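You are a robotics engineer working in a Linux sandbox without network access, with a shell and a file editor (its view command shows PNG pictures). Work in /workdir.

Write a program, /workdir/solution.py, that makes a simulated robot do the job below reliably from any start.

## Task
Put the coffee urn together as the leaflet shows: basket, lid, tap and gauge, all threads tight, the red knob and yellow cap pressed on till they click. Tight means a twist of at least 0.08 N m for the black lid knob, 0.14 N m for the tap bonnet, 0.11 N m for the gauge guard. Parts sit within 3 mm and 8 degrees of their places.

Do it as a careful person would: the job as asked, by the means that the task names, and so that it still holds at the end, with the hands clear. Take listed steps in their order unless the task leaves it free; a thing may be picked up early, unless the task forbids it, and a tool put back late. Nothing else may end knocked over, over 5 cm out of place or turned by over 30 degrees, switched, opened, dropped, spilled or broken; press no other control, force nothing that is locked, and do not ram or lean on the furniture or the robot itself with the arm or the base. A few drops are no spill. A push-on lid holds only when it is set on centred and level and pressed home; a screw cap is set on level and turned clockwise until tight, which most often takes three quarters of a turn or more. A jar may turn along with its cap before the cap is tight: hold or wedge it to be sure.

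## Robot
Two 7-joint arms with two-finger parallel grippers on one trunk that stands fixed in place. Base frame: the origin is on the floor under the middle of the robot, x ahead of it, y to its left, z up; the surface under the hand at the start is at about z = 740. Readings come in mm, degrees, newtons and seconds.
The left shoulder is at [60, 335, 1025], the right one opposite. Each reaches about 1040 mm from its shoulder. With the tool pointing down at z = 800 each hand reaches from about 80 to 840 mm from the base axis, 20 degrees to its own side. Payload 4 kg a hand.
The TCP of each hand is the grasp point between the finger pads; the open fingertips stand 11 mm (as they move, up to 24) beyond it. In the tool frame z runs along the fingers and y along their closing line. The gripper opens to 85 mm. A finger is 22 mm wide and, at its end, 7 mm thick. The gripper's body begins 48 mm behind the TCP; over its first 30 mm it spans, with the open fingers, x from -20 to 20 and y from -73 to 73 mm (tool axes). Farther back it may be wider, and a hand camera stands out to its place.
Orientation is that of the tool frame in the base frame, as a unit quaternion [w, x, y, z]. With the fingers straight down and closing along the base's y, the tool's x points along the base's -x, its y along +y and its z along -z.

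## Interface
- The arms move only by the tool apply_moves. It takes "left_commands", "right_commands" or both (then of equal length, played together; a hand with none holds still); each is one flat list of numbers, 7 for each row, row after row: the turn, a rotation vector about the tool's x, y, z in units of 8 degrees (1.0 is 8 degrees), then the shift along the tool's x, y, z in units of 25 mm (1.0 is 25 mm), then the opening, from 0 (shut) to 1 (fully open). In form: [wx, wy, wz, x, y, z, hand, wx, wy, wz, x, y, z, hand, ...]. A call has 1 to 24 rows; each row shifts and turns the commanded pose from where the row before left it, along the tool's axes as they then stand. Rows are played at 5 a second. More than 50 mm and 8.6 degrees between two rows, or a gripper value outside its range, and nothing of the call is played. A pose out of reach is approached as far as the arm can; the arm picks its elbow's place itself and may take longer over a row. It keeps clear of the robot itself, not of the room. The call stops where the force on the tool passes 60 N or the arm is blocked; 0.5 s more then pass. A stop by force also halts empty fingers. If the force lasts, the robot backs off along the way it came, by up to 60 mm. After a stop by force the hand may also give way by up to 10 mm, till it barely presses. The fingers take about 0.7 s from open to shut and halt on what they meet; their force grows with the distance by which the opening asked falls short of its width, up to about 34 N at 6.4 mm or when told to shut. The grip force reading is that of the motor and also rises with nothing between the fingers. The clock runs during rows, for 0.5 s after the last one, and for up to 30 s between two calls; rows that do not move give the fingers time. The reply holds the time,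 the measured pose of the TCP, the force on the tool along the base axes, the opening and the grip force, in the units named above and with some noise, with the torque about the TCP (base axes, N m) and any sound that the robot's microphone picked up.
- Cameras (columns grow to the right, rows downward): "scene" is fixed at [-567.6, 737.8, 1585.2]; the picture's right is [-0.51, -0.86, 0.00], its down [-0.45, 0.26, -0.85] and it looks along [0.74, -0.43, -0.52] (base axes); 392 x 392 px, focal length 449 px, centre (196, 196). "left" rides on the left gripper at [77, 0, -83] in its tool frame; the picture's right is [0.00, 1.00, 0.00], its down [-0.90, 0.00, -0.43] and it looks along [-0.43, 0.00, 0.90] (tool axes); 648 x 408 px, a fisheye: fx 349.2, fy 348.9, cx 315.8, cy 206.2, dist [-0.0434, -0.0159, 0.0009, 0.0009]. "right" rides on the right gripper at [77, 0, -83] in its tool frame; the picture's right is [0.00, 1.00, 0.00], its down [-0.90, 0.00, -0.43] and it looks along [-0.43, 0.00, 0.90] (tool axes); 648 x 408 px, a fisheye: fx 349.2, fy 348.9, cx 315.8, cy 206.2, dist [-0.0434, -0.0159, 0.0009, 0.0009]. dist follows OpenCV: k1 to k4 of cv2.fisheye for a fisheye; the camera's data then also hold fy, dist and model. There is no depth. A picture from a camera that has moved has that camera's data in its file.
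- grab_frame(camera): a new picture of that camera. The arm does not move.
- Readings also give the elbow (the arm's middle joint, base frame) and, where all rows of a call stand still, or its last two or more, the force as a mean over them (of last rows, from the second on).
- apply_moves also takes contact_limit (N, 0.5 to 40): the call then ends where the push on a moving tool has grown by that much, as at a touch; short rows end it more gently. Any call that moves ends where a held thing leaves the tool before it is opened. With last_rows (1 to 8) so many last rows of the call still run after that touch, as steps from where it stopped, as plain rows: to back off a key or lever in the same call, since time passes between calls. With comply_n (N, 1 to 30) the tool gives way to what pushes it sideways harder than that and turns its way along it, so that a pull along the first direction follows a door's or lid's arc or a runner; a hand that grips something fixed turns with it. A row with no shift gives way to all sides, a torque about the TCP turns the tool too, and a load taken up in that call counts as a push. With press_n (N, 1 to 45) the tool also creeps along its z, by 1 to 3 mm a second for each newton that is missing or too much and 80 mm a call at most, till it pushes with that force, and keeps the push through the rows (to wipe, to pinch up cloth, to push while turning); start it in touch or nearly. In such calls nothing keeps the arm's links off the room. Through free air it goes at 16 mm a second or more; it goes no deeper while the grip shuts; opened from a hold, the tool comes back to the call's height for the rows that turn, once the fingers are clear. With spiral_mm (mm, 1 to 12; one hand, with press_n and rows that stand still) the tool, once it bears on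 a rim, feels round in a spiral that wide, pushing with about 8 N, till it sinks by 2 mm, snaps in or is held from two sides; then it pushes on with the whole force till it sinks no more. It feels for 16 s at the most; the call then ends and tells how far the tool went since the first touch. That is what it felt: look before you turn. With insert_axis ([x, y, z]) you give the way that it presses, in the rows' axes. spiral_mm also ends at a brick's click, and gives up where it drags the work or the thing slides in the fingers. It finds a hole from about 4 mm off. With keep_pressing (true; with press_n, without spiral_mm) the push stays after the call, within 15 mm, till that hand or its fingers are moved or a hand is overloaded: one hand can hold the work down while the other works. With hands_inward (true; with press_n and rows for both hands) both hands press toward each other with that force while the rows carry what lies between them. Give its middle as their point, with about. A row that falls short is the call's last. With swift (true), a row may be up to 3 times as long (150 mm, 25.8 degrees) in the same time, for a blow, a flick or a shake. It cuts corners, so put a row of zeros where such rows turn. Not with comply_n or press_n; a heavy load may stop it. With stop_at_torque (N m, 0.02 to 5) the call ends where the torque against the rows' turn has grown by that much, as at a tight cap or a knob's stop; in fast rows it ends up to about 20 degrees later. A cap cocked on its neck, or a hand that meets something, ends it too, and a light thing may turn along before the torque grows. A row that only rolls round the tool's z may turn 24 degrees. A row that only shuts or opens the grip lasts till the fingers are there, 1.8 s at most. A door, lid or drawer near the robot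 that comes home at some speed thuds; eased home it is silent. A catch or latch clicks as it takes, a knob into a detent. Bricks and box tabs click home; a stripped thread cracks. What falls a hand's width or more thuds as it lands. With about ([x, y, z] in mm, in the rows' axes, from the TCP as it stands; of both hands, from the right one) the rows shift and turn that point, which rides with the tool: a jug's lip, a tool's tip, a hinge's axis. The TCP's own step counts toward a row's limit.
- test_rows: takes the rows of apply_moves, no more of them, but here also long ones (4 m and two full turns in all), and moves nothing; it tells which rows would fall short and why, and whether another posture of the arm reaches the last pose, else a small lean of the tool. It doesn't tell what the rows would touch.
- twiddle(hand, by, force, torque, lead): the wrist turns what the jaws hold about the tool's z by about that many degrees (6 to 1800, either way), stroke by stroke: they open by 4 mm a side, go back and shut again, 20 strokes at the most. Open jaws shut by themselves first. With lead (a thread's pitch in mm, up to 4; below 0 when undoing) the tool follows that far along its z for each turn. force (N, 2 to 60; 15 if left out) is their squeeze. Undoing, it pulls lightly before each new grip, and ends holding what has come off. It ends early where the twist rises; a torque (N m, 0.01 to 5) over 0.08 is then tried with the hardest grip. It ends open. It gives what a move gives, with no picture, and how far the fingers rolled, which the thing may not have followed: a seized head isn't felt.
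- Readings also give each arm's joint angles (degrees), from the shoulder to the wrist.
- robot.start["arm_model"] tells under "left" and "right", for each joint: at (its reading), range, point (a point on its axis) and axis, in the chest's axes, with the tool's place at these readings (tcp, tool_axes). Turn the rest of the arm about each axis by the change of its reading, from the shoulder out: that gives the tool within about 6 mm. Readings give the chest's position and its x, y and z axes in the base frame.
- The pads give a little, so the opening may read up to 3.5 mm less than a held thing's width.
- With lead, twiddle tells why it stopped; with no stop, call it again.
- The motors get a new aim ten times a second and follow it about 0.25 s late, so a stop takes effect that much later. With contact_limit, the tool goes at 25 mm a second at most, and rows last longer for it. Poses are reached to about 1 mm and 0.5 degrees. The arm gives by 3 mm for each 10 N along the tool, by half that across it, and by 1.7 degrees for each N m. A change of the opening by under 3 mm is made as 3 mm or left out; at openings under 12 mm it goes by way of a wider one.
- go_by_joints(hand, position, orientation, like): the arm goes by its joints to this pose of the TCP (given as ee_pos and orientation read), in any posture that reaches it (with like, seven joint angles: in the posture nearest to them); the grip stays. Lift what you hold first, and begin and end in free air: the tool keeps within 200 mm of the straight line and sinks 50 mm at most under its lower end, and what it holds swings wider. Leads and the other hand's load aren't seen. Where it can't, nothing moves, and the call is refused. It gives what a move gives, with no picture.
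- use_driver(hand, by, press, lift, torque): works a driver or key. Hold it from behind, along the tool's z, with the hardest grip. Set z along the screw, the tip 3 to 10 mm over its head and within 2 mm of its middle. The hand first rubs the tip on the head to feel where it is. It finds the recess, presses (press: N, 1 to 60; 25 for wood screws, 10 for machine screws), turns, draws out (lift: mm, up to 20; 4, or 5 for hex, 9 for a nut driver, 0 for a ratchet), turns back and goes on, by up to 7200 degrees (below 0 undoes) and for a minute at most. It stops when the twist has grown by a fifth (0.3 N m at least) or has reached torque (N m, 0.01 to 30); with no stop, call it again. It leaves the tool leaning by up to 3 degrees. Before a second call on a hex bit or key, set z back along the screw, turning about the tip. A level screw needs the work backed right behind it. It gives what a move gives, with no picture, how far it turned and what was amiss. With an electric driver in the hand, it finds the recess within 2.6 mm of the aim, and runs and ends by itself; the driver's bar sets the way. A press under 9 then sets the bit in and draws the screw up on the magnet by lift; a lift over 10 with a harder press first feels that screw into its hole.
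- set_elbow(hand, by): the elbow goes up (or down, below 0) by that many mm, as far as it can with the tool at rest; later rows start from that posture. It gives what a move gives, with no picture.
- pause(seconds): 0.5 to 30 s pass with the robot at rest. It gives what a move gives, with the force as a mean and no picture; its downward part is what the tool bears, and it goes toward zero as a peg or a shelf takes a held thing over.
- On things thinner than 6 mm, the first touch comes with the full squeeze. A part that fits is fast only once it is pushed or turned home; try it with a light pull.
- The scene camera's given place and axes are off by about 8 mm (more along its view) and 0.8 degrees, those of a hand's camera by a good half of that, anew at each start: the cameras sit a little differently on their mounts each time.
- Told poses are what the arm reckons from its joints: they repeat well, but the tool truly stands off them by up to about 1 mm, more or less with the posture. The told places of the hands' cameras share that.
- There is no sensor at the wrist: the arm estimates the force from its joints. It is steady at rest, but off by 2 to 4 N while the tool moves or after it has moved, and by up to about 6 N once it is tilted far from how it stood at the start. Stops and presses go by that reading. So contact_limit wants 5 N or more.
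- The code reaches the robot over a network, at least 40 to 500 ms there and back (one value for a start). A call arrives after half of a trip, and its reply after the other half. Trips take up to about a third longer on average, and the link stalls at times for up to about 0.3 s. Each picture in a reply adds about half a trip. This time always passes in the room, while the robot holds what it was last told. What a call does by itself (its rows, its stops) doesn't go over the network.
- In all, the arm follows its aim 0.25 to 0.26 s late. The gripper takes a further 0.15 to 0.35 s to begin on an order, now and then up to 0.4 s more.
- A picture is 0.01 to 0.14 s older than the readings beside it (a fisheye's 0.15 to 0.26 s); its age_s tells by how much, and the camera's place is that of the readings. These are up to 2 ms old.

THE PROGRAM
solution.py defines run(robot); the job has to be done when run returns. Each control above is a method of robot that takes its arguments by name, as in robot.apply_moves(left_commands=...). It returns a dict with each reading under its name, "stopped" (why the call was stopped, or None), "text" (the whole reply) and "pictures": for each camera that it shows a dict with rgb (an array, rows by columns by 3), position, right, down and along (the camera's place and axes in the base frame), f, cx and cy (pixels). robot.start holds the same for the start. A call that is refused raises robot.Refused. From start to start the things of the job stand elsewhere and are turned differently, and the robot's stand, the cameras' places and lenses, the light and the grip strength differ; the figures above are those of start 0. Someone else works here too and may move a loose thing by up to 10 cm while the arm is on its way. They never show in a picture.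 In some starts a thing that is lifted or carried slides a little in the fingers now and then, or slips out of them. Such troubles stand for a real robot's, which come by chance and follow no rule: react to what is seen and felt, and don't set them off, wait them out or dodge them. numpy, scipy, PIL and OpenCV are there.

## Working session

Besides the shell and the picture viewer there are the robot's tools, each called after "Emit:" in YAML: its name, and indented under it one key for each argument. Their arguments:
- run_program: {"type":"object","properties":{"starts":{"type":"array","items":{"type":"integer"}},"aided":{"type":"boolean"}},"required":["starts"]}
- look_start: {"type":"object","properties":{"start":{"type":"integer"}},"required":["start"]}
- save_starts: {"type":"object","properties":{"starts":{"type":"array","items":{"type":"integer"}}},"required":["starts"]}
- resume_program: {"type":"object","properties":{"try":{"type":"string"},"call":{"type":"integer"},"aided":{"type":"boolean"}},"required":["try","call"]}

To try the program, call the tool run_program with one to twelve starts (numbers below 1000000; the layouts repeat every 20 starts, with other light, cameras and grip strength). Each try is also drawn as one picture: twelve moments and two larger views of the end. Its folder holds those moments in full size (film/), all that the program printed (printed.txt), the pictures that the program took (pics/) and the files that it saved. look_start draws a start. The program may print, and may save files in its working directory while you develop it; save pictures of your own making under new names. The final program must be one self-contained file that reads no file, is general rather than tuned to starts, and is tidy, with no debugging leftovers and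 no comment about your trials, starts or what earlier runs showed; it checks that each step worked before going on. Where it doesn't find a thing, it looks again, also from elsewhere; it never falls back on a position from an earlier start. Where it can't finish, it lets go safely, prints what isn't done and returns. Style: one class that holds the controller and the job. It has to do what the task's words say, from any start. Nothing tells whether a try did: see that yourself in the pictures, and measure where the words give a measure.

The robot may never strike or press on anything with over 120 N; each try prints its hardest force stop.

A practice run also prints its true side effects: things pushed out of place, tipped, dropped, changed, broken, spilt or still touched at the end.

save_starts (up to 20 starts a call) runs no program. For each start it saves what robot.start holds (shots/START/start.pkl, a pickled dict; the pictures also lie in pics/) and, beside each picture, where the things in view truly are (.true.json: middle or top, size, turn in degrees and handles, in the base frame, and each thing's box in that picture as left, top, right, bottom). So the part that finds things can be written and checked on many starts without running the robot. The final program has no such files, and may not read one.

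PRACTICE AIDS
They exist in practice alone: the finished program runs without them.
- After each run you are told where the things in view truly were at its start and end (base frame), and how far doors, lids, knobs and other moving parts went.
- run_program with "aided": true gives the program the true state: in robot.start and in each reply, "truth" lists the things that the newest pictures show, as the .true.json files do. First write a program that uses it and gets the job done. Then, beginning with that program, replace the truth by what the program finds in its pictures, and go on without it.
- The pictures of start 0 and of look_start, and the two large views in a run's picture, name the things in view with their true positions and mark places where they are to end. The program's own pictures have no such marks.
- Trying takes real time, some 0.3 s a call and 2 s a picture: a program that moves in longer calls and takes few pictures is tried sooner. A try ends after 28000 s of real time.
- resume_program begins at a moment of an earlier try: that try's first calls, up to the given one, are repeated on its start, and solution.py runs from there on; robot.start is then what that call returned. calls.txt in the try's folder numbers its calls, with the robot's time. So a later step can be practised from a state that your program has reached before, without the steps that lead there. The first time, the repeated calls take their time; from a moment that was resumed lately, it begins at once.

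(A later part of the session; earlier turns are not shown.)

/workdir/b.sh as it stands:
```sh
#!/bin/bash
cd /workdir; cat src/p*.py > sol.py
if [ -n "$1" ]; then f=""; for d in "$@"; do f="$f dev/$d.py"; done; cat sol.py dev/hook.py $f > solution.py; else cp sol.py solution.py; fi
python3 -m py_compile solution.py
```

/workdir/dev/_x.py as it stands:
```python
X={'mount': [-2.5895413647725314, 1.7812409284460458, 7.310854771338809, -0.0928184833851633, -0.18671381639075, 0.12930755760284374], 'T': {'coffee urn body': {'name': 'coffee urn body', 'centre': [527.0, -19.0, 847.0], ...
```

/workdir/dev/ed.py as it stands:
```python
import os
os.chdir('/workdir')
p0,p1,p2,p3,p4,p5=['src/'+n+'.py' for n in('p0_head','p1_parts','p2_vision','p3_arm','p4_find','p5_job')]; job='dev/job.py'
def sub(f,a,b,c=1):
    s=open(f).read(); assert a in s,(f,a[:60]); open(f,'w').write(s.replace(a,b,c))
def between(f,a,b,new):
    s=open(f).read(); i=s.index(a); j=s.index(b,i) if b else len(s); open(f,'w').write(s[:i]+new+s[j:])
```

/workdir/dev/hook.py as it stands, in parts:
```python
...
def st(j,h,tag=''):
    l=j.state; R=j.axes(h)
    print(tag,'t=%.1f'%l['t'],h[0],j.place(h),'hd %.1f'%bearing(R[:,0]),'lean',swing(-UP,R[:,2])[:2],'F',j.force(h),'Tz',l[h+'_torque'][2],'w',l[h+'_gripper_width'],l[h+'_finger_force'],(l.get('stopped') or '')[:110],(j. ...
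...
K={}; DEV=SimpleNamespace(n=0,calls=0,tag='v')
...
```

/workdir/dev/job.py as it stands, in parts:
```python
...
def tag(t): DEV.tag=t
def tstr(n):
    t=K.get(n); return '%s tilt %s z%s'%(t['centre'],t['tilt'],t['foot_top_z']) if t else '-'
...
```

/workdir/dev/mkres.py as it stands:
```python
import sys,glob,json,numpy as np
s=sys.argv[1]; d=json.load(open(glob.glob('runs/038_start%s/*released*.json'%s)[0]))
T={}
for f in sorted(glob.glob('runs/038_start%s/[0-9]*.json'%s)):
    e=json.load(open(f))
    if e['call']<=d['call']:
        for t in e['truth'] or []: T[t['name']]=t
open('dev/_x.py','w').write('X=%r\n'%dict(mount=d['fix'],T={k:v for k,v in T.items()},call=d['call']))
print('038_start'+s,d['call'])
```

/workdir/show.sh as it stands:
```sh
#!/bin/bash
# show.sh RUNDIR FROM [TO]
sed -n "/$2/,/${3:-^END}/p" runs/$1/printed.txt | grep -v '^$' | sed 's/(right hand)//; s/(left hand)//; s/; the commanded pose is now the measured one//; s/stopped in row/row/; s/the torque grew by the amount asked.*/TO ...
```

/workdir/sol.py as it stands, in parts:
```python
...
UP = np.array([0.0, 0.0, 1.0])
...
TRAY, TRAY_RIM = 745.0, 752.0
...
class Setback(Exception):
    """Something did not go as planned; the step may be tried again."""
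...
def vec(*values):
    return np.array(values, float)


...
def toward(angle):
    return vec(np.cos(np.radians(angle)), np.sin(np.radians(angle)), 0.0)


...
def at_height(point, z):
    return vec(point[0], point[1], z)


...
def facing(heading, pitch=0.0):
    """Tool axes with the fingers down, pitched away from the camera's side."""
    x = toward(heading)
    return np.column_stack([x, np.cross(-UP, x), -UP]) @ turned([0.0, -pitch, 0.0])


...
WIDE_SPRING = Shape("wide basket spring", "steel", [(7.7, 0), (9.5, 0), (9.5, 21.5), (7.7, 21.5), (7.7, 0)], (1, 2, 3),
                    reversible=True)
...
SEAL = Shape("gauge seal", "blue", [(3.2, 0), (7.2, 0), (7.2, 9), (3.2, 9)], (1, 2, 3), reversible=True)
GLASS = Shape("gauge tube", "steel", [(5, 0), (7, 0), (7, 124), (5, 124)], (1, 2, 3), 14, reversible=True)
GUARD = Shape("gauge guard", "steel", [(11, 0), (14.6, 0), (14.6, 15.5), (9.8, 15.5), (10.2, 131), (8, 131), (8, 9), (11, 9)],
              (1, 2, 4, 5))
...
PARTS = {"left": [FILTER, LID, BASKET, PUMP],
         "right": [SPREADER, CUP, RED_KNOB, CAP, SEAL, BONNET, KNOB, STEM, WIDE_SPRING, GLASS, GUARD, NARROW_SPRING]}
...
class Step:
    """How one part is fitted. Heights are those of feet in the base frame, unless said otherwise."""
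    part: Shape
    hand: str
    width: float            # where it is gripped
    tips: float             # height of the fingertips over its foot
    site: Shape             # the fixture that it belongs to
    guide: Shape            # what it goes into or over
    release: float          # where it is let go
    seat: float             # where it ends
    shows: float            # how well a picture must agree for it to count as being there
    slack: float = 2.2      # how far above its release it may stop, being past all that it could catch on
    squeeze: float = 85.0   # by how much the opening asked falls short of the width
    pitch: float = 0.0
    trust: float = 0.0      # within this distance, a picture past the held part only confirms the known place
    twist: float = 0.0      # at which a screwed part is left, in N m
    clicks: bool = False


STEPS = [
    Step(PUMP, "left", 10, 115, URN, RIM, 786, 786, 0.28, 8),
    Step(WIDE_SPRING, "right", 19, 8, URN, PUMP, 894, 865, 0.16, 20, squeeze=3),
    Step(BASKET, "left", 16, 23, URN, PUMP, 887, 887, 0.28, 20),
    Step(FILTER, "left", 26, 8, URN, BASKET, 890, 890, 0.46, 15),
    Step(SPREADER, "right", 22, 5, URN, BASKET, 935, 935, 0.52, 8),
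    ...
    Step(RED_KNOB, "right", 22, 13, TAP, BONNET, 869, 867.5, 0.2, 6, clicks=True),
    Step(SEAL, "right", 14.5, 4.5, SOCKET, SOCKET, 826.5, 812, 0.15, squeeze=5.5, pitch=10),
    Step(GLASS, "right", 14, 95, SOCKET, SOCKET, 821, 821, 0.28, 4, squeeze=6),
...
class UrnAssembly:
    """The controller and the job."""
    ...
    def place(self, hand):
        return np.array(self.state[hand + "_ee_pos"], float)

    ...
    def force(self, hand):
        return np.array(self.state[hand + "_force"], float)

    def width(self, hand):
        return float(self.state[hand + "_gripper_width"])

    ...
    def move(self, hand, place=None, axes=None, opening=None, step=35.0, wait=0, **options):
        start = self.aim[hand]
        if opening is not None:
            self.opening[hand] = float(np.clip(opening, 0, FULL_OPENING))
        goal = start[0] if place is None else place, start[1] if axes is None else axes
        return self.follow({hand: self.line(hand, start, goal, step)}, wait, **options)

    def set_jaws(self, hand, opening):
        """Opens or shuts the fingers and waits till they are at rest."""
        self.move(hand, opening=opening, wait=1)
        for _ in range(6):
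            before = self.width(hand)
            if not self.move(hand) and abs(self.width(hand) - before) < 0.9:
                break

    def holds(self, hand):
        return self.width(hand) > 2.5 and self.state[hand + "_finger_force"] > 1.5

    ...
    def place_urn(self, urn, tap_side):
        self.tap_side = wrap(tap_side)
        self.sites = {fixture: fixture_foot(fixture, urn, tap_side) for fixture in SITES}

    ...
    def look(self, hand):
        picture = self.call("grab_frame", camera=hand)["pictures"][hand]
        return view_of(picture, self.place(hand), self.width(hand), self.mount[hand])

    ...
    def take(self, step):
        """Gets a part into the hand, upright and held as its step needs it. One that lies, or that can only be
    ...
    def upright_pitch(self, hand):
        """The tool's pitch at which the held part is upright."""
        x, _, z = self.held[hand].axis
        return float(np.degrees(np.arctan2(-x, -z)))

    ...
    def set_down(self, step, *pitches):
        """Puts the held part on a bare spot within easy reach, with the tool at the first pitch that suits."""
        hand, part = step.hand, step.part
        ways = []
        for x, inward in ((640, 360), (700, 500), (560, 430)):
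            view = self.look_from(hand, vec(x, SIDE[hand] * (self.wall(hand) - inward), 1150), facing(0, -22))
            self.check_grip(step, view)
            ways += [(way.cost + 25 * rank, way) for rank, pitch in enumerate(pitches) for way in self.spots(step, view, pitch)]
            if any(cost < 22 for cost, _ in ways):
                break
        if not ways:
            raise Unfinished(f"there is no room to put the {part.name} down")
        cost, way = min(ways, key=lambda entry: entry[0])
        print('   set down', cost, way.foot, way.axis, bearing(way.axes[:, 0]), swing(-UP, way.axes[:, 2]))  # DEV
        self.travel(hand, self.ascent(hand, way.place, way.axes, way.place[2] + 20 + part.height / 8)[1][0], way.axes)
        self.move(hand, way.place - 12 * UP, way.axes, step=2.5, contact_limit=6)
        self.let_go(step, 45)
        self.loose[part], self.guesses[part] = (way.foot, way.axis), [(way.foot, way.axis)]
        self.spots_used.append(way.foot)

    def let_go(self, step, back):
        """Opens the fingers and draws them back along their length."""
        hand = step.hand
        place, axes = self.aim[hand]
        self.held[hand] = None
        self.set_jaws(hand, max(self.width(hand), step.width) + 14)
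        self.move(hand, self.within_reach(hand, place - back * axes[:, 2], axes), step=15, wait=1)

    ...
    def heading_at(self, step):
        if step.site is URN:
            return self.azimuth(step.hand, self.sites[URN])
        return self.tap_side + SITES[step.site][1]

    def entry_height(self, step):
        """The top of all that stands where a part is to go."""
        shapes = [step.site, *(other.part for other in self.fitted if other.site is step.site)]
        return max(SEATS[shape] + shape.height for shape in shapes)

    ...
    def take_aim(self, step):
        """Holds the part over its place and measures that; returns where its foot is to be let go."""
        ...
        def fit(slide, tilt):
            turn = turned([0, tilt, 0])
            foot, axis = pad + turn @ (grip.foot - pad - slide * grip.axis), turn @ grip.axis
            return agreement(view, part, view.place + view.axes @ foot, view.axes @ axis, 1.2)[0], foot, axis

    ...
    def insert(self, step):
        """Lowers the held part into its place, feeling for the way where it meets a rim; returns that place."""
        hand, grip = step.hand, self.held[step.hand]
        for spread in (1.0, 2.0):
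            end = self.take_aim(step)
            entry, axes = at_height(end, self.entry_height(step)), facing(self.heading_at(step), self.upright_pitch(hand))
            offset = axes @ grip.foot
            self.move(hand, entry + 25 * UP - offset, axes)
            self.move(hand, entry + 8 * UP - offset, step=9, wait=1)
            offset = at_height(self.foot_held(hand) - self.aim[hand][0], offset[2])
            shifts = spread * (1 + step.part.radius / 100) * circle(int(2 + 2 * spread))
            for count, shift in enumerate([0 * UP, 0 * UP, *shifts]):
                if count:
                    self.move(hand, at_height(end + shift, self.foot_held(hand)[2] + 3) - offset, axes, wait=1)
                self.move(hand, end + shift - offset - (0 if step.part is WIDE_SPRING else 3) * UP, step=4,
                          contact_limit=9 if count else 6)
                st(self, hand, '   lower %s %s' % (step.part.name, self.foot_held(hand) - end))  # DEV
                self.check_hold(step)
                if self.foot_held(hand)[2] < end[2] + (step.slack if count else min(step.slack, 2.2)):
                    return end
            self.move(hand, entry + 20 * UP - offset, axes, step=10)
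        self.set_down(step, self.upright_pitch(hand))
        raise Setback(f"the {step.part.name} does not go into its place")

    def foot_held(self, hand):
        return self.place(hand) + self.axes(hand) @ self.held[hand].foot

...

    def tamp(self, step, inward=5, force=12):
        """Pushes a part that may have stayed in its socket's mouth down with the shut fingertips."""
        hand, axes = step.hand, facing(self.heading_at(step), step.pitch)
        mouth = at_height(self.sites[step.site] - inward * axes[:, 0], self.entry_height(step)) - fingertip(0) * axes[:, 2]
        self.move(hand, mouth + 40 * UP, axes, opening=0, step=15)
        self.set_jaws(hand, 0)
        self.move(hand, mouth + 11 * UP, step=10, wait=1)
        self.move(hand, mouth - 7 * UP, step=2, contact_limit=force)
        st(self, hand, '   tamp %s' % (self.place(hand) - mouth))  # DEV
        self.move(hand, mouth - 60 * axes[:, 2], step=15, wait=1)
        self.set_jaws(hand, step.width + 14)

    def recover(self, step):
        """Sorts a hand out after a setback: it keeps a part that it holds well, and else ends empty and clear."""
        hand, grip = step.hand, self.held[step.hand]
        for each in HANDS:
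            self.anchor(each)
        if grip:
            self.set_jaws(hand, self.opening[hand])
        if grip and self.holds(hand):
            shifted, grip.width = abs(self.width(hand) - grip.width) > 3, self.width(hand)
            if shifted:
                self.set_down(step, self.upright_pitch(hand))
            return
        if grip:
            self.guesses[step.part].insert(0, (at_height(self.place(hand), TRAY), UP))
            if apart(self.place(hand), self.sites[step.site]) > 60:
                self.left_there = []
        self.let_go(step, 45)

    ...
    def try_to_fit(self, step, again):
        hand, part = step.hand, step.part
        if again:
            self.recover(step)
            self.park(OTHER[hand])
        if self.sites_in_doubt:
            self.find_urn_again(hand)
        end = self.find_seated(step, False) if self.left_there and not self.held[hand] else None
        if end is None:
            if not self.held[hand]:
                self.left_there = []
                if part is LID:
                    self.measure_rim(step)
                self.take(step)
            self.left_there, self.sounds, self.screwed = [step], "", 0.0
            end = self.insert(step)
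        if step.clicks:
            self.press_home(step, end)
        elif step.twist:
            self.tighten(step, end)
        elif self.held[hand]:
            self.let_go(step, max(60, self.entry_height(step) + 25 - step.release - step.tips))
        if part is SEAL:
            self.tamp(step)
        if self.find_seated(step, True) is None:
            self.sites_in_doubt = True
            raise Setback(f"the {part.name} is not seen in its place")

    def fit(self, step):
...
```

```bash
cd /workdir; cat > dev/ecatch.py <<'E'
def run(robot):
    j=UrnAssembly(robot); K.update(X['T']); h='right'; S={s.part:s for s in STEPS}; DEV.n=500
    j.mount[h]=vec(*X['mount']); j.opening[h]=28.5; j.origin=vec(*K['water spreader']['centre'][:2])
    u=K['coffee urn body']; j.place_urn(vec(*u['centre'])-35*toward(u['yaw']-90),u['yaw']-90)
    for p in PARTS[h]:
        if p is not SEAL and p.name in K and K[p.name]['tilt']<45: j.loose[p]=(at_height(K[p.name]['centre'],TRAY),UP); j.guesses[p]=[j.loose[p]]
    s=S[SEAL]
    def seen(t):
        st(j,h,'   %s'%t); tag(t); j.look(h); print('  >>',t,tstr('gauge seal'))
    try:
        P,A=j.aim[h]; j.move(h,P+57*A[:,2],step=10,wait=1); j.move(h,at_height(j.aim[h][0],853),step=2,contact_limit=6); seen('down')
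        j.set_jaws(h,9); seen('shut'); print('holds',j.holds(h))
        j.held[h]=SimpleNamespace(part=SEAL,foot=vec(1.3,0,28.5),axis=UP@facing(0,10),width=j.width(h))
        j.move(h,j.place(h)+25*UP,step=5,wait=1); seen('lifted')
        j.set_down(s,s.pitch); j.take(s); end=j.take_aim(s)
        axes=facing(j.heading_at(s),j.upright_pitch(h)); off=axes@j.held[h].foot
        j.move(h,at_height(end,854)-off,axes); j.move(h,at_height(end,833)-off,step=7,wait=1)
        o=toward(j.heading_at(s)); sd=np.cross(UP,o)
        for a,b in ((0,0),(0,1),(0,2),(0,-1),(0,-2),(1,0),(-1,0),(2,0),(-2,0),(0,0)):
            e=end+a*o+b*sd
            j.move(h,at_height(e,831)-off,axes,wait=1); d0=j.foot_held(h)-at_height(e,831)
            j.move(h,e-off-0.5*UP,step=1.5,wait=1); d=j.foot_held(h)-e; F=j.force(h)
            j.move(h,at_height(e,834)-off,wait=1); j.look(h)
            print('  >> at',a,b,'above',d0,'stop',d,'F',F,tstr('gauge seal'),j.width(h))
    except (Setback,Unfinished) as e: print('ABORT',e)
    print('END'+'\n'*2500)
E
python3 dev/mkres.py 132; ./b.sh _res job _x ecatch
```

```text
038_start132 111
```

Emit:
resume_program:
  try: "038_start132"
  call: 111
  aided: true

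```text
start 132: the program ran to its end; ended at 346 s after 71 calls; force stops 0; side effects: cu washer is still touched; picture: runs/044_start132/film.png
truly, at the start (base frame, mm): coffee urn body middle [433.0, 5.0, 847.0], turned -99.0 degrees; pump tube middle [594.0, 244.0, 827.0], turned -92.0 degrees; wide basket spring middle [475.0, -191.0, 756.0], turned -90.0 degrees; coffee basket middle [415.0, 276.0, 769.0], turned -92.0 degrees; mesh filter middle [416.0, 420.0, 756.0], turned -92.0 degrees; water spreader middle [565.0, -226.0, 753.0], turned -90.0 degrees; urn lid middle [586.0, 376.0, 766.0], turned 86.0 degrees; seat cup middle [365.0, -191.0, 754.0], turned -90.0 degrees; tap stem middle [365.0, -256.0, 776.0], turned -90.0 degrees; narrow tap spring middle [321.0, -333.0, 755.0], turned -149.0 degrees; gauge seal middle [450.0, -472.0, 744.0], turned -21.0 degrees; gauge tube middle [590.0, -331.0, 807.0], turned -90.0 degrees; black lid knob middle [515.0, -346.0, 759.0], turned -10.0 degrees; tap bonnet middle [440.0, -251.0, 756.0], turned -90.0 degrees; red tap knob middle [435.0, -316.0, 760.0], turned -90.0 degrees; gauge guard middle [537.0, -386.0, 758.0], turned 30.0 degrees
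truly, at the end (base frame, mm): coffee urn body middle [527.0, -19.0, 847.0], turned 59.0 degrees; pump tube middle [594.0, 244.0, 827.0], turned -92.0 degrees; wide basket spring middle [475.0, -191.0, 756.0], turned -90.0 degrees; coffee basket middle [415.0, 276.0, 769.0], turned -92.0 degrees; mesh filter middle [416.0, 420.0, 756.0], turned -92.0 degrees; water spreader middle [565.0, -226.0, 753.0], turned -90.0 degrees; urn lid middle [586.0, 376.0, 766.0], turned 86.0 degrees; seat cup middle [365.0, -191.0, 754.0], turned -90.0 degrees; tap stem middle [365.0, -256.0, 776.0], turned -90.0 degrees; narrow tap spring middle [321.0, -333.0, 755.0], turned -149.0 degrees; gauge seal middle [522.0, -114.0, 840.0], turned 171.0 degrees; gauge tube middle [590.0, -331.0, 807.0], turned -90.0 degrees; black lid knob middle [515.0, -346.0, 759.0], turned -10.0 degrees; tap bonnet middle [440.0, -251.0, 756.0], turned -90.0 degrees; red tap knob middle [435.0, -316.0, 760.0], turned -90.0 degrees; gauge guard middle [537.0, -386.0, 758.0], turned 30.0 degrees
```

```bash
cd /workdir; W=170 ./show.sh 044_start132 '.' | head -60; python3 dev/mkres.py 134;  ./b.sh _res job _x ecatch
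```

```text
 down t=243.6 r [ 522.6 -116.8 852.8] hd -77.0 F [ 1.6 -0.4 1.2] Tz 0.04 w 28.0 0.0 
 >> down [522.0, -115.0, 830.0] tilt 31 z[822.0, 838.0]
 shut t=247.5 r [ 522.6 -117.3 855.7] hd -77.3 F [ 0.2 -0.2 5.7] Tz -0.16 w 12.0 11.3 
 >> shut [522.0, -115.0, 830.0] tilt 32 z[821.0, 839.0]
holds True
 lifted t=250.2 r [ 523.1 -116.9 880.5] hd -77.2 F [ 1.1 0.4 -0.5] Tz -0.3 w 12.0 10.6 
 TRUE INHAND gauge seal [ 1.12 -0.36 1.64] tilt 32 t 250.2
 >> lifted [523.0, -114.0, 855.0] tilt 32 z[846.0, 864.0]
 TRUE INHAND gauge seal [ 2.27 -0.74 2.54] tilt 5 t 256.0
 grip gauge seal 0.08 0.16 [0.69 0. 3.94] 0.0
 set down 4.0 [ 680. -356. 745.] [0. 0. 1.] -31.939921872878802 [ 5.29 8.49 -0. ]
 confirm [0.85]
 found 0.88 [ 677.9 -353.06 744.5 ] [0. 0. 1.] true [678.0, -353.0, 744.0] z[740.0, 749.0]
 grips [0, 0, 1, 2, 10, 93] [0. 0. 0.]
 hover gauge seal [ 678.15 -353.13 740. ] 0.61 [ 0.25 -0.07 0. ] 0.0 10
 down [-0.34 0.23 -0.51] t=283.8 r [ 681.3 -352.9 767.7] hd 0.1 F [1.2 0. 1.8] Tz 0.15 w 31.2 0.0 
 shut t=287.1 r [ 681.4 -352.8 768.2] hd 0.1 F [ 1.1 -0.1 1.9] Tz 0.15 w 12.0 11.3 
 lifted t=288.5 r [ 681.7 -352.6 792. ] hd 0.1 F [ 0.1 0.5 -1.1] Tz -0.38 w 12.0 11.3 
 held [ 1.7 0. 27.83] 12.0
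 grip gauge seal 0.44 0.44 [0.17 0. 0.98] 0.0
 aim gauge seal gauge socket 0.6 [ 523.01 -114.83 799. ] [ 1.89 -0.4 0. ]
 true guide - inhand [520.0, -115.0, 888.0] z[883.0, 892.0]
 >> at 0 0 above [-0.51 -0.61 -0.2 ] stop [-0.21 -0.31 1.2 ] F [-0.5 -0.3 4.2] [522.0, -115.0, 838.0] z[833.0, 842.0] 11.5
 >> at 0 1 above [-0.35 0.33 0. ] stop [-0.35 -0.17 1.1 ] F [-0.4 -0.2 5. ] [523.0, -114.0, 838.0] z[833.0, 843.0] 11.5
 >> at 0 2 above [-0.86 -0.52 -0.4 ] stop [-0.73 -0.38 2.7 ] F [-1.2 0.4 7.2] [524.0, -114.0, 839.0] z[834.0, 844.0] 11.5
 >> at 0 -1 above [-0.43 0.2 0.6 ] stop [0.1 0.14 1.2 ] F [ 0.9 -0.4 4.5] [521.0, -114.0, 839.0] z[834.0, 843.0] 11.5
 >> at 0 -2 above [-0.55 -0.19 0.2 ] stop [-0.12 -0.35 2.6 ] F [0.2 0.2 5. ] [520.0, -115.0, 839.0] z[834.0, 843.0] 11.5
 >> at 1 0 above [-0.32 -0.03 0.3 ] stop [-0.32 0.27 1. ] F [ 0.8 -0.4 4.3] [523.0, -115.0, 839.0] z[834.0, 843.0] 11.5
 >> at -1 0 above [-0.3 -0.29 0.7 ] stop [-0.27 0.06 2.7 ] F [ 0.6 -0.4 4.9] [522.0, -113.0, 839.0] tilt 1 z[835.0, 844.0] 11.5
 >> at 2 0 above [-0.32 0.25 0.7 ] stop [0.11 0.79 2.6 ] F [-0.4 1.1 5.3] [523.0, -116.0, 839.0] tilt 1 z[835.0, 844.0] 11.5
 >> at -2 0 above [-0.89 -0.46 0.9 ] stop [-0.26 0.18 3.8 ] F [-0.7 -1.7 6. ] [522.0, -112.0, 839.0] tilt 1 z[835.0, 844.0] 11.5
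 >> at 0 0 above [-0.81 0.19 1. ] stop [-0.31 0.19 1.1 ] F [0.5 0.1 1.7] [522.0, -114.0, 840.0] tilt 1 z[835.0, 844.0] 11.5
END
038_start134 165
```

Emit:
resume_program:
  try: "038_start134"
  call: 165
  aided: true

```text
start 134: the program ran to its end; ended at 313 s after 10 calls; force stops 0; side effects: none; picture: runs/045_start134/film.png
truly, at the start (base frame, mm): coffee urn body middle [497.0, 1.0, 847.0], turned 170.0 degrees; pump tube middle [561.0, 212.0, 827.0], turned -100.0 degrees; wide basket spring middle [475.0, -191.0, 756.0], turned -90.0 degrees; coffee basket middle [389.0, 269.0, 769.0], turned -100.0 degrees; mesh filter middle [409.0, 412.0, 756.0], turned -100.0 degrees; water spreader middle [565.0, -226.0, 753.0], turned -90.0 degrees; urn lid middle [565.0, 357.0, 766.0], turned -100.0 degrees; seat cup middle [365.0, -191.0, 754.0], turned -90.0 degrees; tap stem middle [365.0, -256.0, 776.0], turned -90.0 degrees; narrow tap spring middle [456.0, -492.0, 750.0], turned 150.0 degrees; gauge seal middle [301.0, -404.0, 744.0], turned -3.0 degrees; gauge tube middle [590.0, -331.0, 807.0], turned -90.0 degrees; black lid knob middle [617.0, -463.0, 754.0], turned -65.0 degrees; tap bonnet middle [440.0, -251.0, 756.0], turned -90.0 degrees; red tap knob middle [435.0, -316.0, 760.0], turned -90.0 degrees; gauge guard middle [546.0, -470.0, 805.0], turned -2.0 degrees
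truly, at the end (base frame, mm): coffee urn body middle [524.0, -53.0, 847.0], turned 59.0 degrees; pump tube middle [561.0, 212.0, 827.0], turned -100.0 degrees; wide basket spring middle [475.0, -191.0, 756.0], turned -90.0 degrees; coffee basket middle [389.0, 269.0, 769.0], turned -100.0 degrees; mesh filter middle [409.0, 412.0, 756.0], turned -100.0 degrees; water spreader middle [565.0, -226.0, 753.0], turned -90.0 degrees; urn lid middle [565.0, 357.0, 766.0], turned -100.0 degrees; seat cup middle [365.0, -191.0, 754.0], turned -90.0 degrees; tap stem middle [365.0, -256.0, 776.0], turned -90.0 degrees; narrow tap spring middle [456.0, -492.0, 750.0], turned 150.0 degrees; gauge seal middle [519.0, -149.0, 830.0], turned -137.0 degrees; gauge tube middle [590.0, -331.0, 807.0], turned -90.0 degrees; black lid knob middle [617.0, -463.0, 754.0], turned -65.0 degrees; tap bonnet middle [440.0, -251.0, 756.0], turned -90.0 degrees; red tap knob middle [435.0, -316.0, 760.0], turned -90.0 degrees; gauge guard middle [546.0, -470.0, 805.0], turned -2.0 degrees
```

```bash
cd /workdir; W=170 ./show.sh 045_start134 '.' | head -60
```

```text
 down t=304.8 r [ 519.2 -152.3 852.9] hd -76.8 F [2.1 0.5 2.5] Tz 0.16 w 28.3 0.1 
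 >> down [520.0, -149.0, 830.0] tilt 20 z[822.0, 837.0]
 shut t=307.3 r [ 520.4 -152.4 855.5] hd -76.7 F [3.5 0.4 5.7] Tz 0.08 w 12.0 9.4 
 >> shut [519.0, -149.0, 830.0] tilt 18 z[823.0, 837.0]
holds True
 STOP row 4 : the held thing left the tool 308.5 w 27.9 8.7
 lifted t=308.5 r [ 519.2 -152.2 867.6] hd -76.8 F [ 2.7 -1.7 1.3] Tz 0.14 w 8.7 0.1 row 4 : the held thing left the tool 
 TRUE INHAND gauge seal [ 2.78 -0.42 13.47] tilt 19 t 308.5
 >> lifted [519.0, -149.0, 830.0] tilt 19 z[823.0, 837.0]
 TRUE INHAND gauge seal [-154.88 -152.44 145.14] tilt 19 t 312.6
ABORT the gauge seal has left its place in the fingers
END
```

```bash
cd /workdir; cp -r src tmp/src_038; PYTHONPATH=dev:$PYTHONPATH python3 - <<'E'
from ed import *
sub(p1,'''    squeeze: float = 85.0 ''','''    beyond: float = 3.0     # how far below its release it is aimed; less for what a push would bend or tilt
    squeeze: float = 85.0 ''')
sub(p1,'0.16, 20, squeeze=3)','0.16, 20, beyond=0, squeeze=3)')
sub(p1,'812, 0.15, squeeze=5.5, pitch=10)','812, 0.15, 1.7, beyond=0.5, squeeze=5.5, pitch=10)')
sub(p5,'''                self.move(hand, end + shift - offset - (0 if step.part is WIDE_SPRING else 3) * UP, step=4,
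                          contact_limit=9 if count else 6)
''','''                self.move(hand, end + shift - offset - step.beyond * UP, step=max(1 + step.beyond, 1.5),
                          contact_limit=9 if count else 6)
''')
s=open(p5).read(); a=s.index('    def tamp('); b=s.index('    def recover(')
s=s[:a]+s[b:]
s=s.replace('''    def foot_held(self, hand):''','''    def drop_in(self, step):
        """Lets a part fall into its socket and shuts the fingers again, to fetch it out if it stayed in the mouth."""
        hand = step.hand
        self.set_jaws(hand, step.width + 5)
        self.set_jaws(hand, 4)
        st(self, hand, '   dropped')  # DEV
        if self.width(hand) > 7:
            self.held[hand].width = self.width(hand)
            self.move(hand, self.place(hand) + 25 * UP, step=3, wait=1)
            self.set_down(step, step.pitch)
            raise Setback(f"the {step.part.name} stuck in its socket's mouth")

    def foot_held(self, hand):''')
s=s.replace('''        elif self.held[hand]:
            self.let_go(step, max(60, self.entry_height(step) + 25 - step.release - step.tips))
        if part is SEAL:
            self.tamp(step)
''','''        elif self.held[hand]:
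            if part is SEAL:
                self.drop_in(step)
            self.let_go(step, max(60, self.entry_height(step) + 25 - step.release - step.tips))
''')
s=s.replace('''        self.spots_used.append(way.foot)
''','''        self.spots_used.append(way.foot)
        self.left_there = []
''')
open(p5,'w').write(s)
E
cat > final.sh <<'E'
#!/bin/bash
cd /workdir; cat src/p*.py > sol.py; grep -v '# DEV' sol.py > solution.py; python3 -m py_compile solution.py
E
chmod +x final.sh; ./final.sh; python3 - <<'E'
import ast,re
s=open('/workdir/solution.py').read(); t=ast.parse(s)
names=[n.name for n in ast.walk(t) if isinstance(n,(ast.FunctionDef,ast.ClassDef))]+[x.id for n in t.body if isinstance(n,ast.Assign) for y in n.targets for x in ast.walk(y) if isinstance(x,ast.Name)]
print([n for n in names if len(re.findall(r'\b'+n+r'\b',s))<2]); print(len(s.splitlines()),max(map(len,s.splitlines())))
E
awk 'length>125' solution.py | wc -l; sed -n 200,467p src/p2_vision.py
```

```text
['__post_init__', '__init__']
1736 133
10
    for image in (view.free, *view.maps.values()):
        image[covered] = 0


def doubled(normals):
    u, v = normals.T
    return np.column_stack([u * u - v * v, 2 * u * v])


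def edge_cue(view, shape, foot, axis):
    """A shape's edges as a cue: a map, layers of points (from the foot) at which it is read, the weights
    with which the layers add up, and the direction of the edge at each point."""
    points, tangents = edges_of(shape, foot, axis, view.eye)
    here, ahead = project(view, foot + np.stack([points, points + 0.2 * tangents]))
    normals = -doubled(unit(ahead - here))
    return edge_map, points[None], normals[None], normals


def outline_cue(view, shape, foot, axis):
    """Detail just inside a shape's outline and none just outside, as a cue."""
    pixels = outline(view, shape, foot, axis)
    normals = unit(np.roll(pixels, -4, 0) - np.roll(pixels, 4, 0))[::3, ::-1] * [-1, 1]
    layers = pixels[::3] + vec(0.5, 6.0)[:, None, None] * normals
    points = on_level(view, layers, middle_of(shape, foot, axis)[2]) - foot
    return detail_map, points, np.multiply.outer([1, -1], np.tile([1, 0], (len(normals), 1))), doubled(normals)


def cue_for(axis):
    """Edges place a standing shape best; a lying one shows too many lines of its own."""
    return edge_cue if abs(axis[2]) > 0.9 else outline_cue


def balanced(fits, normals):
    """The mean fit of a cue's points, with half the weight on those whose direction fits worst."""
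    main = unit(normals.sum(0))
    kinds = np.maximum(normals @ np.array([main, -main, [-main[1], main[0]], [main[1], -main[0]]]).T + 0.1, 0)
    return (fits.mean(-1) + (fits @ (kinds / (kinds.sum(0) + 1e-6))).min(-1)) / 2


def agreement(view, shape, foot, axis, blur=0.7, cue=edge_cue):
    """How well a picture bears a pose out (up to 1), and the share of the cue that it could show."""
    kind, points, weights, normals = cue(view, shape, foot, axis)
    pixels, skin = project(view, foot + points), project(view, foot + skin_of(shape, foot, axis, view.eye))
    seen, skin_seen = at_pixels(view.free, pixels).all(0), at_pixels(view.free, skin)
    if seen.sum() < 8 or not skin_seen.any():
        return 0.0, 0.0
    fit = balanced((sample(blurred(view, kind, blur), pixels) * weights).sum((0, 2))[seen], normals[seen])
    return float(fit * sample(colour_map(view, shape.colour), skin)[skin_seen].mean()), float(seen.mean())


def refine(views, shape, foot, axis, freedom, blurs=(2.0, 0.7)):
    """Moves a pose, by the rows of freedom (a shift and a turn about the middle), to where it fits best."""
    freedom = np.array(freedom, float)
    for blur in blurs:
        half = axis * shape.height / 2
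        cues = [(view, *cue_for(axis)(view, shape, foot, axis)) for view in views]

        def misfit(amounts):
            change = amounts @ freedom
            turn = turned(change[3:]).T
            total = 0.0
            for view, kind, points, weights, normals in cues:
                pixels = project(view, foot + half + change[:3] + (points - half) @ turn)
                total -= (sample(blurred(view, kind, blur), pixels) * weights).sum() / len(normals)
            return total

        simplex = np.vstack([np.zeros(len(freedom)), np.eye(len(freedom)) * blur])
        change = minimize(misfit, simplex[0], method="Nelder-Mead",
                          options={"initial_simplex": simplex, "xatol": 0.04 * blur, "fatol": 1.0}).x @ freedom
        axis = turned(change[3:]) @ axis
        foot = foot + half + change[:3] - axis * shape.height / 2
    return foot, axis


def scan(view, shape, level, axes, wanted, count):
    """The likeliest poses of a shape whose middle is on a level, with one of the axes, where wanted(places)."""
    scale = view.focal[0] / max(view.eye[2] - level, 60.0)
    stride = int(np.clip(round(scale * shape.radius / 9), 1 if len(axes) == 1 else 2, 4))
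    pad, tile, cue = 200, 54 if len(axes) == 1 else 108, cue_for(axes[0])
    image = blurred(view, edge_map if cue is edge_cue else detail_map, max(0.7 * stride, 1.0))
    image, colours = np.pad(image.view(np.complex64)[..., 0], pad), np.pad(colour_map(view, shape.colour), pad)
    found = []
    for top, left in np.ndindex(-(-view.free.shape[0] // tile), -(-view.free.shape[1] // tile)):
        grid = np.mgrid[left * tile:(left + 1) * tile:stride, top * tile:(top + 1) * tile:stride].T
        places = on_level(view, grid, level)
        keep = wanted(places) & at_pixels(view.free, grid)
        if not keep.any():
            continue
        rows, columns = np.nonzero(keep)
        row, column = int(rows.mean()), int(columns.mean())

        def values(source, offsets):
            """A map at offsets from each kept place, reckoned along one row and one column of the tile."""
            across, down = (project(view, line[:, None] + offsets) for line in (places[row], places[:, column]))
            across, down = (np.round(p).astype(int) @ [1, source.shape[1]] for p in (across + pad, down - down[row]))
            return source.take(across[columns] + down[rows], mode="clip")

        best = []
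        for axis in axes:
            half = axis * shape.height / 2
            foot = places[row, column] - half
            _, points, weights, normals = cue(view, shape, foot, axis)
            pick = np.linspace(0, len(normals) - 1, 70).astype(int)
            fits = sum((values(image, layer[pick] - half) * (weight[pick] @ [1, -1j]).astype(np.complex64)).real
                       for layer, weight in zip(points, weights))
            skin = skin_of(shape, foot, axis, view.eye)
            score = balanced(fits, normals[pick]) * values(colours, skin[::len(skin) // 16 + 1] - half).mean(1)
            best.append((score.max(), places[keep][score.argmax()] - half, axis))
        found += sorted(best, key=lambda entry: -entry[0])[:2]
    return [entry[1:] for entry in sorted(found, key=lambda entry: -entry[0])[:count]]


def support(views, shape, foot, axis):
    """How well the pictures together bear out that a loose part has a pose."""
    scores, shares = np.array([agreement(view, shape, foot, axis, cue=cue)
                               for view in views for cue in (edge_cue, outline_cue)]).T
    coiled = shape in TOP_COILS and abs(axis[2]) < 0.9  # from the side, a spring's outline is broken up
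    return float(scores @ shares ** 2 / max((shares ** 2).sum(), 1.6)) * (1.4 if coiled else 1.0)


def floor_at(views, shape, foot, axis):
    """The height of what a thing stands on: the green tray or the table."""
    green = []
    for view in views:
        pixels = project(view, foot + outline_cue(view, shape, foot, axis)[1][1])
        places = on_level(view, pixels, TRAY)
        beside = np.any([near(middle, radius + 25)(places) for middle, radius in shape.slices(foot, axis)], 0)
        green += list(sample(colour_map(view, "green"), pixels)[beside & at_pixels(view.free, pixels)])
    return TRAY if sum(green) > 0.35 * len(green) else TABLE


def roughness(view, points):
    """How much detail shows at points: near 0 on a bare floor, 1 where they are not in the picture."""
    pixels = project(view, points)
    return np.where(at_pixels(view.free, pixels), ramp(at_pixels(blurred(view, detail_map, 0.7), pixels)[..., 0], 0.2, 0.9), 1)


def rim_gaps(view, middle):
    """Tells how far places about a point are from the tray's rim."""
    corner, size = middle[:2] - 120, 240
    pixels = project(view, np.dstack([*np.meshgrid(*(corner[:, None] + np.arange(size))), np.full((size, size), TRAY_RIM)]))
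    green = cv2.morphologyEx(np.uint8(at_pixels(colour_map(view, "green"), pixels) > 0.4), cv2.MORPH_OPEN, np.ones((7, 7)))
    tray = np.zeros_like(green)
    for patch in sorted(cv2.findContours(green, cv2.RETR_EXTERNAL, cv2.CHAIN_APPROX_SIMPLE)[0], key=cv2.contourArea)[-1:]:
        fill_hull(tray, patch)
    inward = cv2.distanceTransform(tray | ~at_pixels(view.free, pixels), cv2.DIST_L2, 5)
    gaps = cv2.distanceTransform(np.uint8((tray == 0) | (inward > 4)), cv2.DIST_L2, 5)
    return lambda places: at_pixels(gaps, np.clip(places[..., :2] - corner, 0, size - 1))


def freedom_of(axis):
    """The ways in which a thing may be shifted on its floor."""
    if abs(axis[2]) > 0.9:
        return SLIDES
    return [[*(2 * unit(at_height(axis, 0))), 0, 0, 0], [*unit(np.cross(UP, axis)), 0, 0, 0], [0, 0, 0, 0, 0, 1.5]]


def search(views, shape, wanted, toppled, count=3):
    """Poses of a loose part as (support, foot, axis), the best first."""
    attitudes = [([UP], shape.height / 2, 1.0)]
    if toppled and shape.radius < 30:
        slope, height = shape.lying()
        turns = circle(max(int(shape.height / 2), 18))
        attitudes.append((turns * np.cos(slope) + UP * np.sin(slope), height, 1.0))
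        if not shape.reversible:
            attitudes.append(([-UP], shape.height / 2, 0.85))
    found = []
    for axes, height, weight in attitudes:
        for view in views:
            poses = scan(view, shape, TRAY - 2 + height, axes, wanted, count)
            if len(axes) > 1:
                poses += [(foot + axis * shape.height * [1, 1, 0], axis * [-1, -1, 1]) for foot, axis in poses[:2]]
            for foot, axis in poses:
                middle = foot + axis * shape.height / 2
                middle = on_level(view, project(view, middle), floor_at([view], shape, foot, axis) + height)
                showing = [v for v in views if v is view or at_pixels(v.free, project(v, middle[None]))[0]]
                pose = refine(showing, shape, middle - axis * shape.height / 2, axis, freedom_of(axis))
                if wanted(middle_of(shape, *pose)[None])[0]:
                    found.append((weight * support(showing, shape, *pose), *pose))
    best = []
    for entry in sorted(found, key=lambda entry: -entry[0]):
        if all(apart(middle_of(shape, *entry[1:]), middle_of(shape, *other[1:])) > 12 for other in best):
            best.append(entry)
    return best


def confirm(views, shape, foot, axis):
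    """How well two pictures both bear out a pose, as (support, foot, axis). They may give it another height."""
    def rated(pose):
        low, high = sorted(support([view], shape, *pose) for view in views)
        return min((low + high) / 2, 1.5 * low) * (1.25 if shape is GUARD and abs(axis[2]) < 0.9 else 1.0), *pose

    level = rated(refine(views, shape, foot, axis, freedom_of(axis)))
    free = rated(refine(views, shape, foot, axis, [*freedom_of(axis), SHIFTS[2]], (3.0, 1.5, 0.7)))
    rise = free[1][2] - foot[2]
    return free if free[0] > 1.1 * level[0] and 3 < abs(rise) and -7 < rise < 15 and free[1][2] > TABLE - 2 else level


def middle_of(shape, foot, axis):
    return foot + axis * shape.height / 2


def mount_from(views, mark, foot):
    """How a camera sits on its hand, from views of a flat part that stands near foot, at that height."""
    mount, face = np.zeros(6), UP * mark.profile[2, 1]
    for first in (True, False):
        pixels = []
        for view in views:
            mount_camera(view, mount)
            guesses = first and scan(view, mark, foot[2] + mark.height / 2, [UP], near(foot, 45), 1)
            seen, _ = refine([view], mark, guesses[0][0] if guesses else foot, UP, SHIFTS, (3.0, 1.5, 0.7))
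            pixels.append(project(view, seen + face))

        def misfit(unknowns):
            for view in views:
                mount_camera(view, unknowns[:6])
            point = at_height(unknowns[6:], foot[2]) + face
            return np.concatenate([*(project(view, point) - pixel for view, pixel in zip(views, pixels)),
                                   unknowns[:6] * [0.02, 0.02, 0.02, 0.2, 0.2, 0.2]])

        fit = least_squares(misfit, [*mount, *foot[:2]], loss="soft_l1", f_scale=0.3)
        mount, foot = fit.x[:6], at_height(fit.x[6:], foot[2])
    print('calib', mount, foot, abs(fit.fun[:-6]).round(2))  # DEV
    return mount, np.percentile(abs(fit.fun[:-6]), 75)


def near(place, distance):
    return lambda places: np.linalg.norm((places - place)[..., :2], axis=-1) < distance


def locate(view, shape, guess, distance):
    """The likeliest foot of an upright shape on the level of a guess and near it, as (support, foot)."""
    starts = scan(view, shape, guess[2] + shape.height / 2, [UP], near(guess, distance), 3)
    feet = [refine([view], shape, foot, UP, SLIDES, (2.5, 0.7))[0] for foot, _ in [(guess, UP), *starts]]
    scored = [(agreement(view, shape, foot, UP)[0], foot) for foot in feet]
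    return max(scored, key=lambda entry: entry[0] - 0.1 * apart(entry[1], guess) / distance)


def handle_side(view, urn):
    """The direction, up to a half turn, in which the urn's black handles stand out."""
    shade = np.log(view.image.mean(2) + 10)

    def contrast(side):
        gains = []
        for turn in (0, 180):
            middle, along = at_height(urn + HANDLE_REACH * toward(side + turn), HANDLE_HEIGHT), toward(side + turn + 90)
            bar = middle + np.outer(np.arange(-27, 28, 3), along)
            on, beside = project(view, bar), project(view, bar + 9 * toward(side + turn))
            seen = at_pixels(view.free, on) & at_pixels(view.free, beside)
            gains.append(np.clip(sample(shade, beside) - sample(shade, on), -0.6, 0.6) * seen)
        return np.mean(gains)

    return max(np.arange(0.0, 180.0, 1.0), key=contrast)


def fixtures_in(view, urn, side):
    """How well a picture shows the tap and the socket about a side of the urn, and at which side it does best."""
    def score(angle):
        return np.mean([agreement(view, fixture, fixture_foot(fixture, urn, angle), UP, 1.2)[0] for fixture in (TAP, SOCKET)])

    return max((score(angle), wrap(angle)) for angle in side + np.arange(-8, 8.1, 0.5))


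def fixture_foot(fixture, urn, tap_side):
    reach, turn, z = SITES[fixture]
    return at_height(urn + reach * toward(tap_side + turn), z)
```

```bash
cd /workdir; cat > dev/ecatch2.py <<'E'
def run(robot):
    j=UrnAssembly(robot); K.update(X['T']); h='right'; S={s.part:s for s in STEPS}; DEV.n=500
    j.mount[h]=vec(*X['mount']); j.opening[h]=19.5; j.origin=vec(*K['water spreader']['centre'][:2])
    u=K['coffee urn body']; j.place_urn(vec(*u['centre'])-35*toward(u['yaw']-90),u['yaw']-90)
    for p in PARTS[h]:
        if p is not SEAL and p.name in K and K[p.name]['tilt']<45: j.loose[p]=(at_height(K[p.name]['centre'],TRAY),UP); j.guesses[p]=[j.loose[p]]
    s=S[SEAL]; j.guesses[SEAL]=[]
    try:
        P,A=j.aim[h]; j.move(h,P+57*A[:,2],step=10,wait=1); j.move(h,at_height(j.aim[h][0],855.5),step=2,contact_limit=6)
        j.held[h]=SimpleNamespace(part=SEAL,foot=vec(1.3,0,28.5),axis=UP@facing(0,10),width=12)
        try: j.drop_in(s)
        except Setback as e: print('SETBACK',e); j.recover(s)
        for p in (SEAL,GLASS,GUARD): j.fit(S[p])
    except (Setback,Unfinished) as e: print('ABORT',e)
    print('END'+'\n'*2500)
E
python3 dev/mkres.py 134; ./b.sh _res job _x ecatch2
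```

```text
038_start134 165
```

Emit:
resume_program:
  try: "038_start134"
  call: 165
  aided: true

```text
start 134: the program ran to its end; ended at 1125 s after 538 calls; force stops 0; side effects: none; picture: runs/046_start134/film.png
truly, at the start (base frame, mm): coffee urn body middle [497.0, 1.0, 847.0], turned 170.0 degrees; pump tube middle [561.0, 212.0, 827.0], turned -100.0 degrees; wide basket spring middle [475.0, -191.0, 756.0], turned -90.0 degrees; coffee basket middle [389.0, 269.0, 769.0], turned -100.0 degrees; mesh filter middle [409.0, 412.0, 756.0], turned -100.0 degrees; water spreader middle [565.0, -226.0, 753.0], turned -90.0 degrees; urn lid middle [565.0, 357.0, 766.0], turned -100.0 degrees; seat cup middle [365.0, -191.0, 754.0], turned -90.0 degrees; tap stem middle [365.0, -256.0, 776.0], turned -90.0 degrees; narrow tap spring middle [456.0, -492.0, 750.0], turned 150.0 degrees; gauge seal middle [301.0, -404.0, 744.0], turned -3.0 degrees; gauge tube middle [590.0, -331.0, 807.0], turned -90.0 degrees; black lid knob middle [617.0, -463.0, 754.0], turned -65.0 degrees; tap bonnet middle [440.0, -251.0, 756.0], turned -90.0 degrees; red tap knob middle [435.0, -316.0, 760.0], turned -90.0 degrees; gauge guard middle [546.0, -470.0, 805.0], turned -2.0 degrees
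truly, at the end (base frame, mm): coffee urn body middle [525.0, -52.0, 847.0], turned 61.0 degrees; pump tube middle [561.0, 212.0, 827.0], turned -100.0 degrees; wide basket spring middle [475.0, -191.0, 756.0], turned -90.0 degrees; coffee basket middle [389.0, 269.0, 769.0], turned -100.0 degrees; mesh filter middle [409.0, 412.0, 756.0], turned -100.0 degrees; water spreader middle [565.0, -226.0, 753.0], turned -90.0 degrees; urn lid middle [565.0, 357.0, 766.0], turned -100.0 degrees; seat cup middle [365.0, -191.0, 754.0], turned -90.0 degrees; tap stem middle [365.0, -256.0, 776.0], turned -90.0 degrees; black lid knob middle [617.0, -463.0, 754.0], turned -65.0 degrees; tap bonnet middle [440.0, -251.0, 756.0], turned -90.0 degrees; red tap knob middle [435.0, -316.0, 760.0], turned -90.0 degrees; gauge guard middle [523.0, -148.0, 887.0], turned 38.0 degrees; gauge cap middle [441.0, -409.0, 754.0], turned 11.0 degrees; urn tap tray middle [475.0, -291.0, 755.0], turned -90.0 degrees; urn lid tray middle [489.0, 320.0, 746.0], turned -100.0 degrees
```

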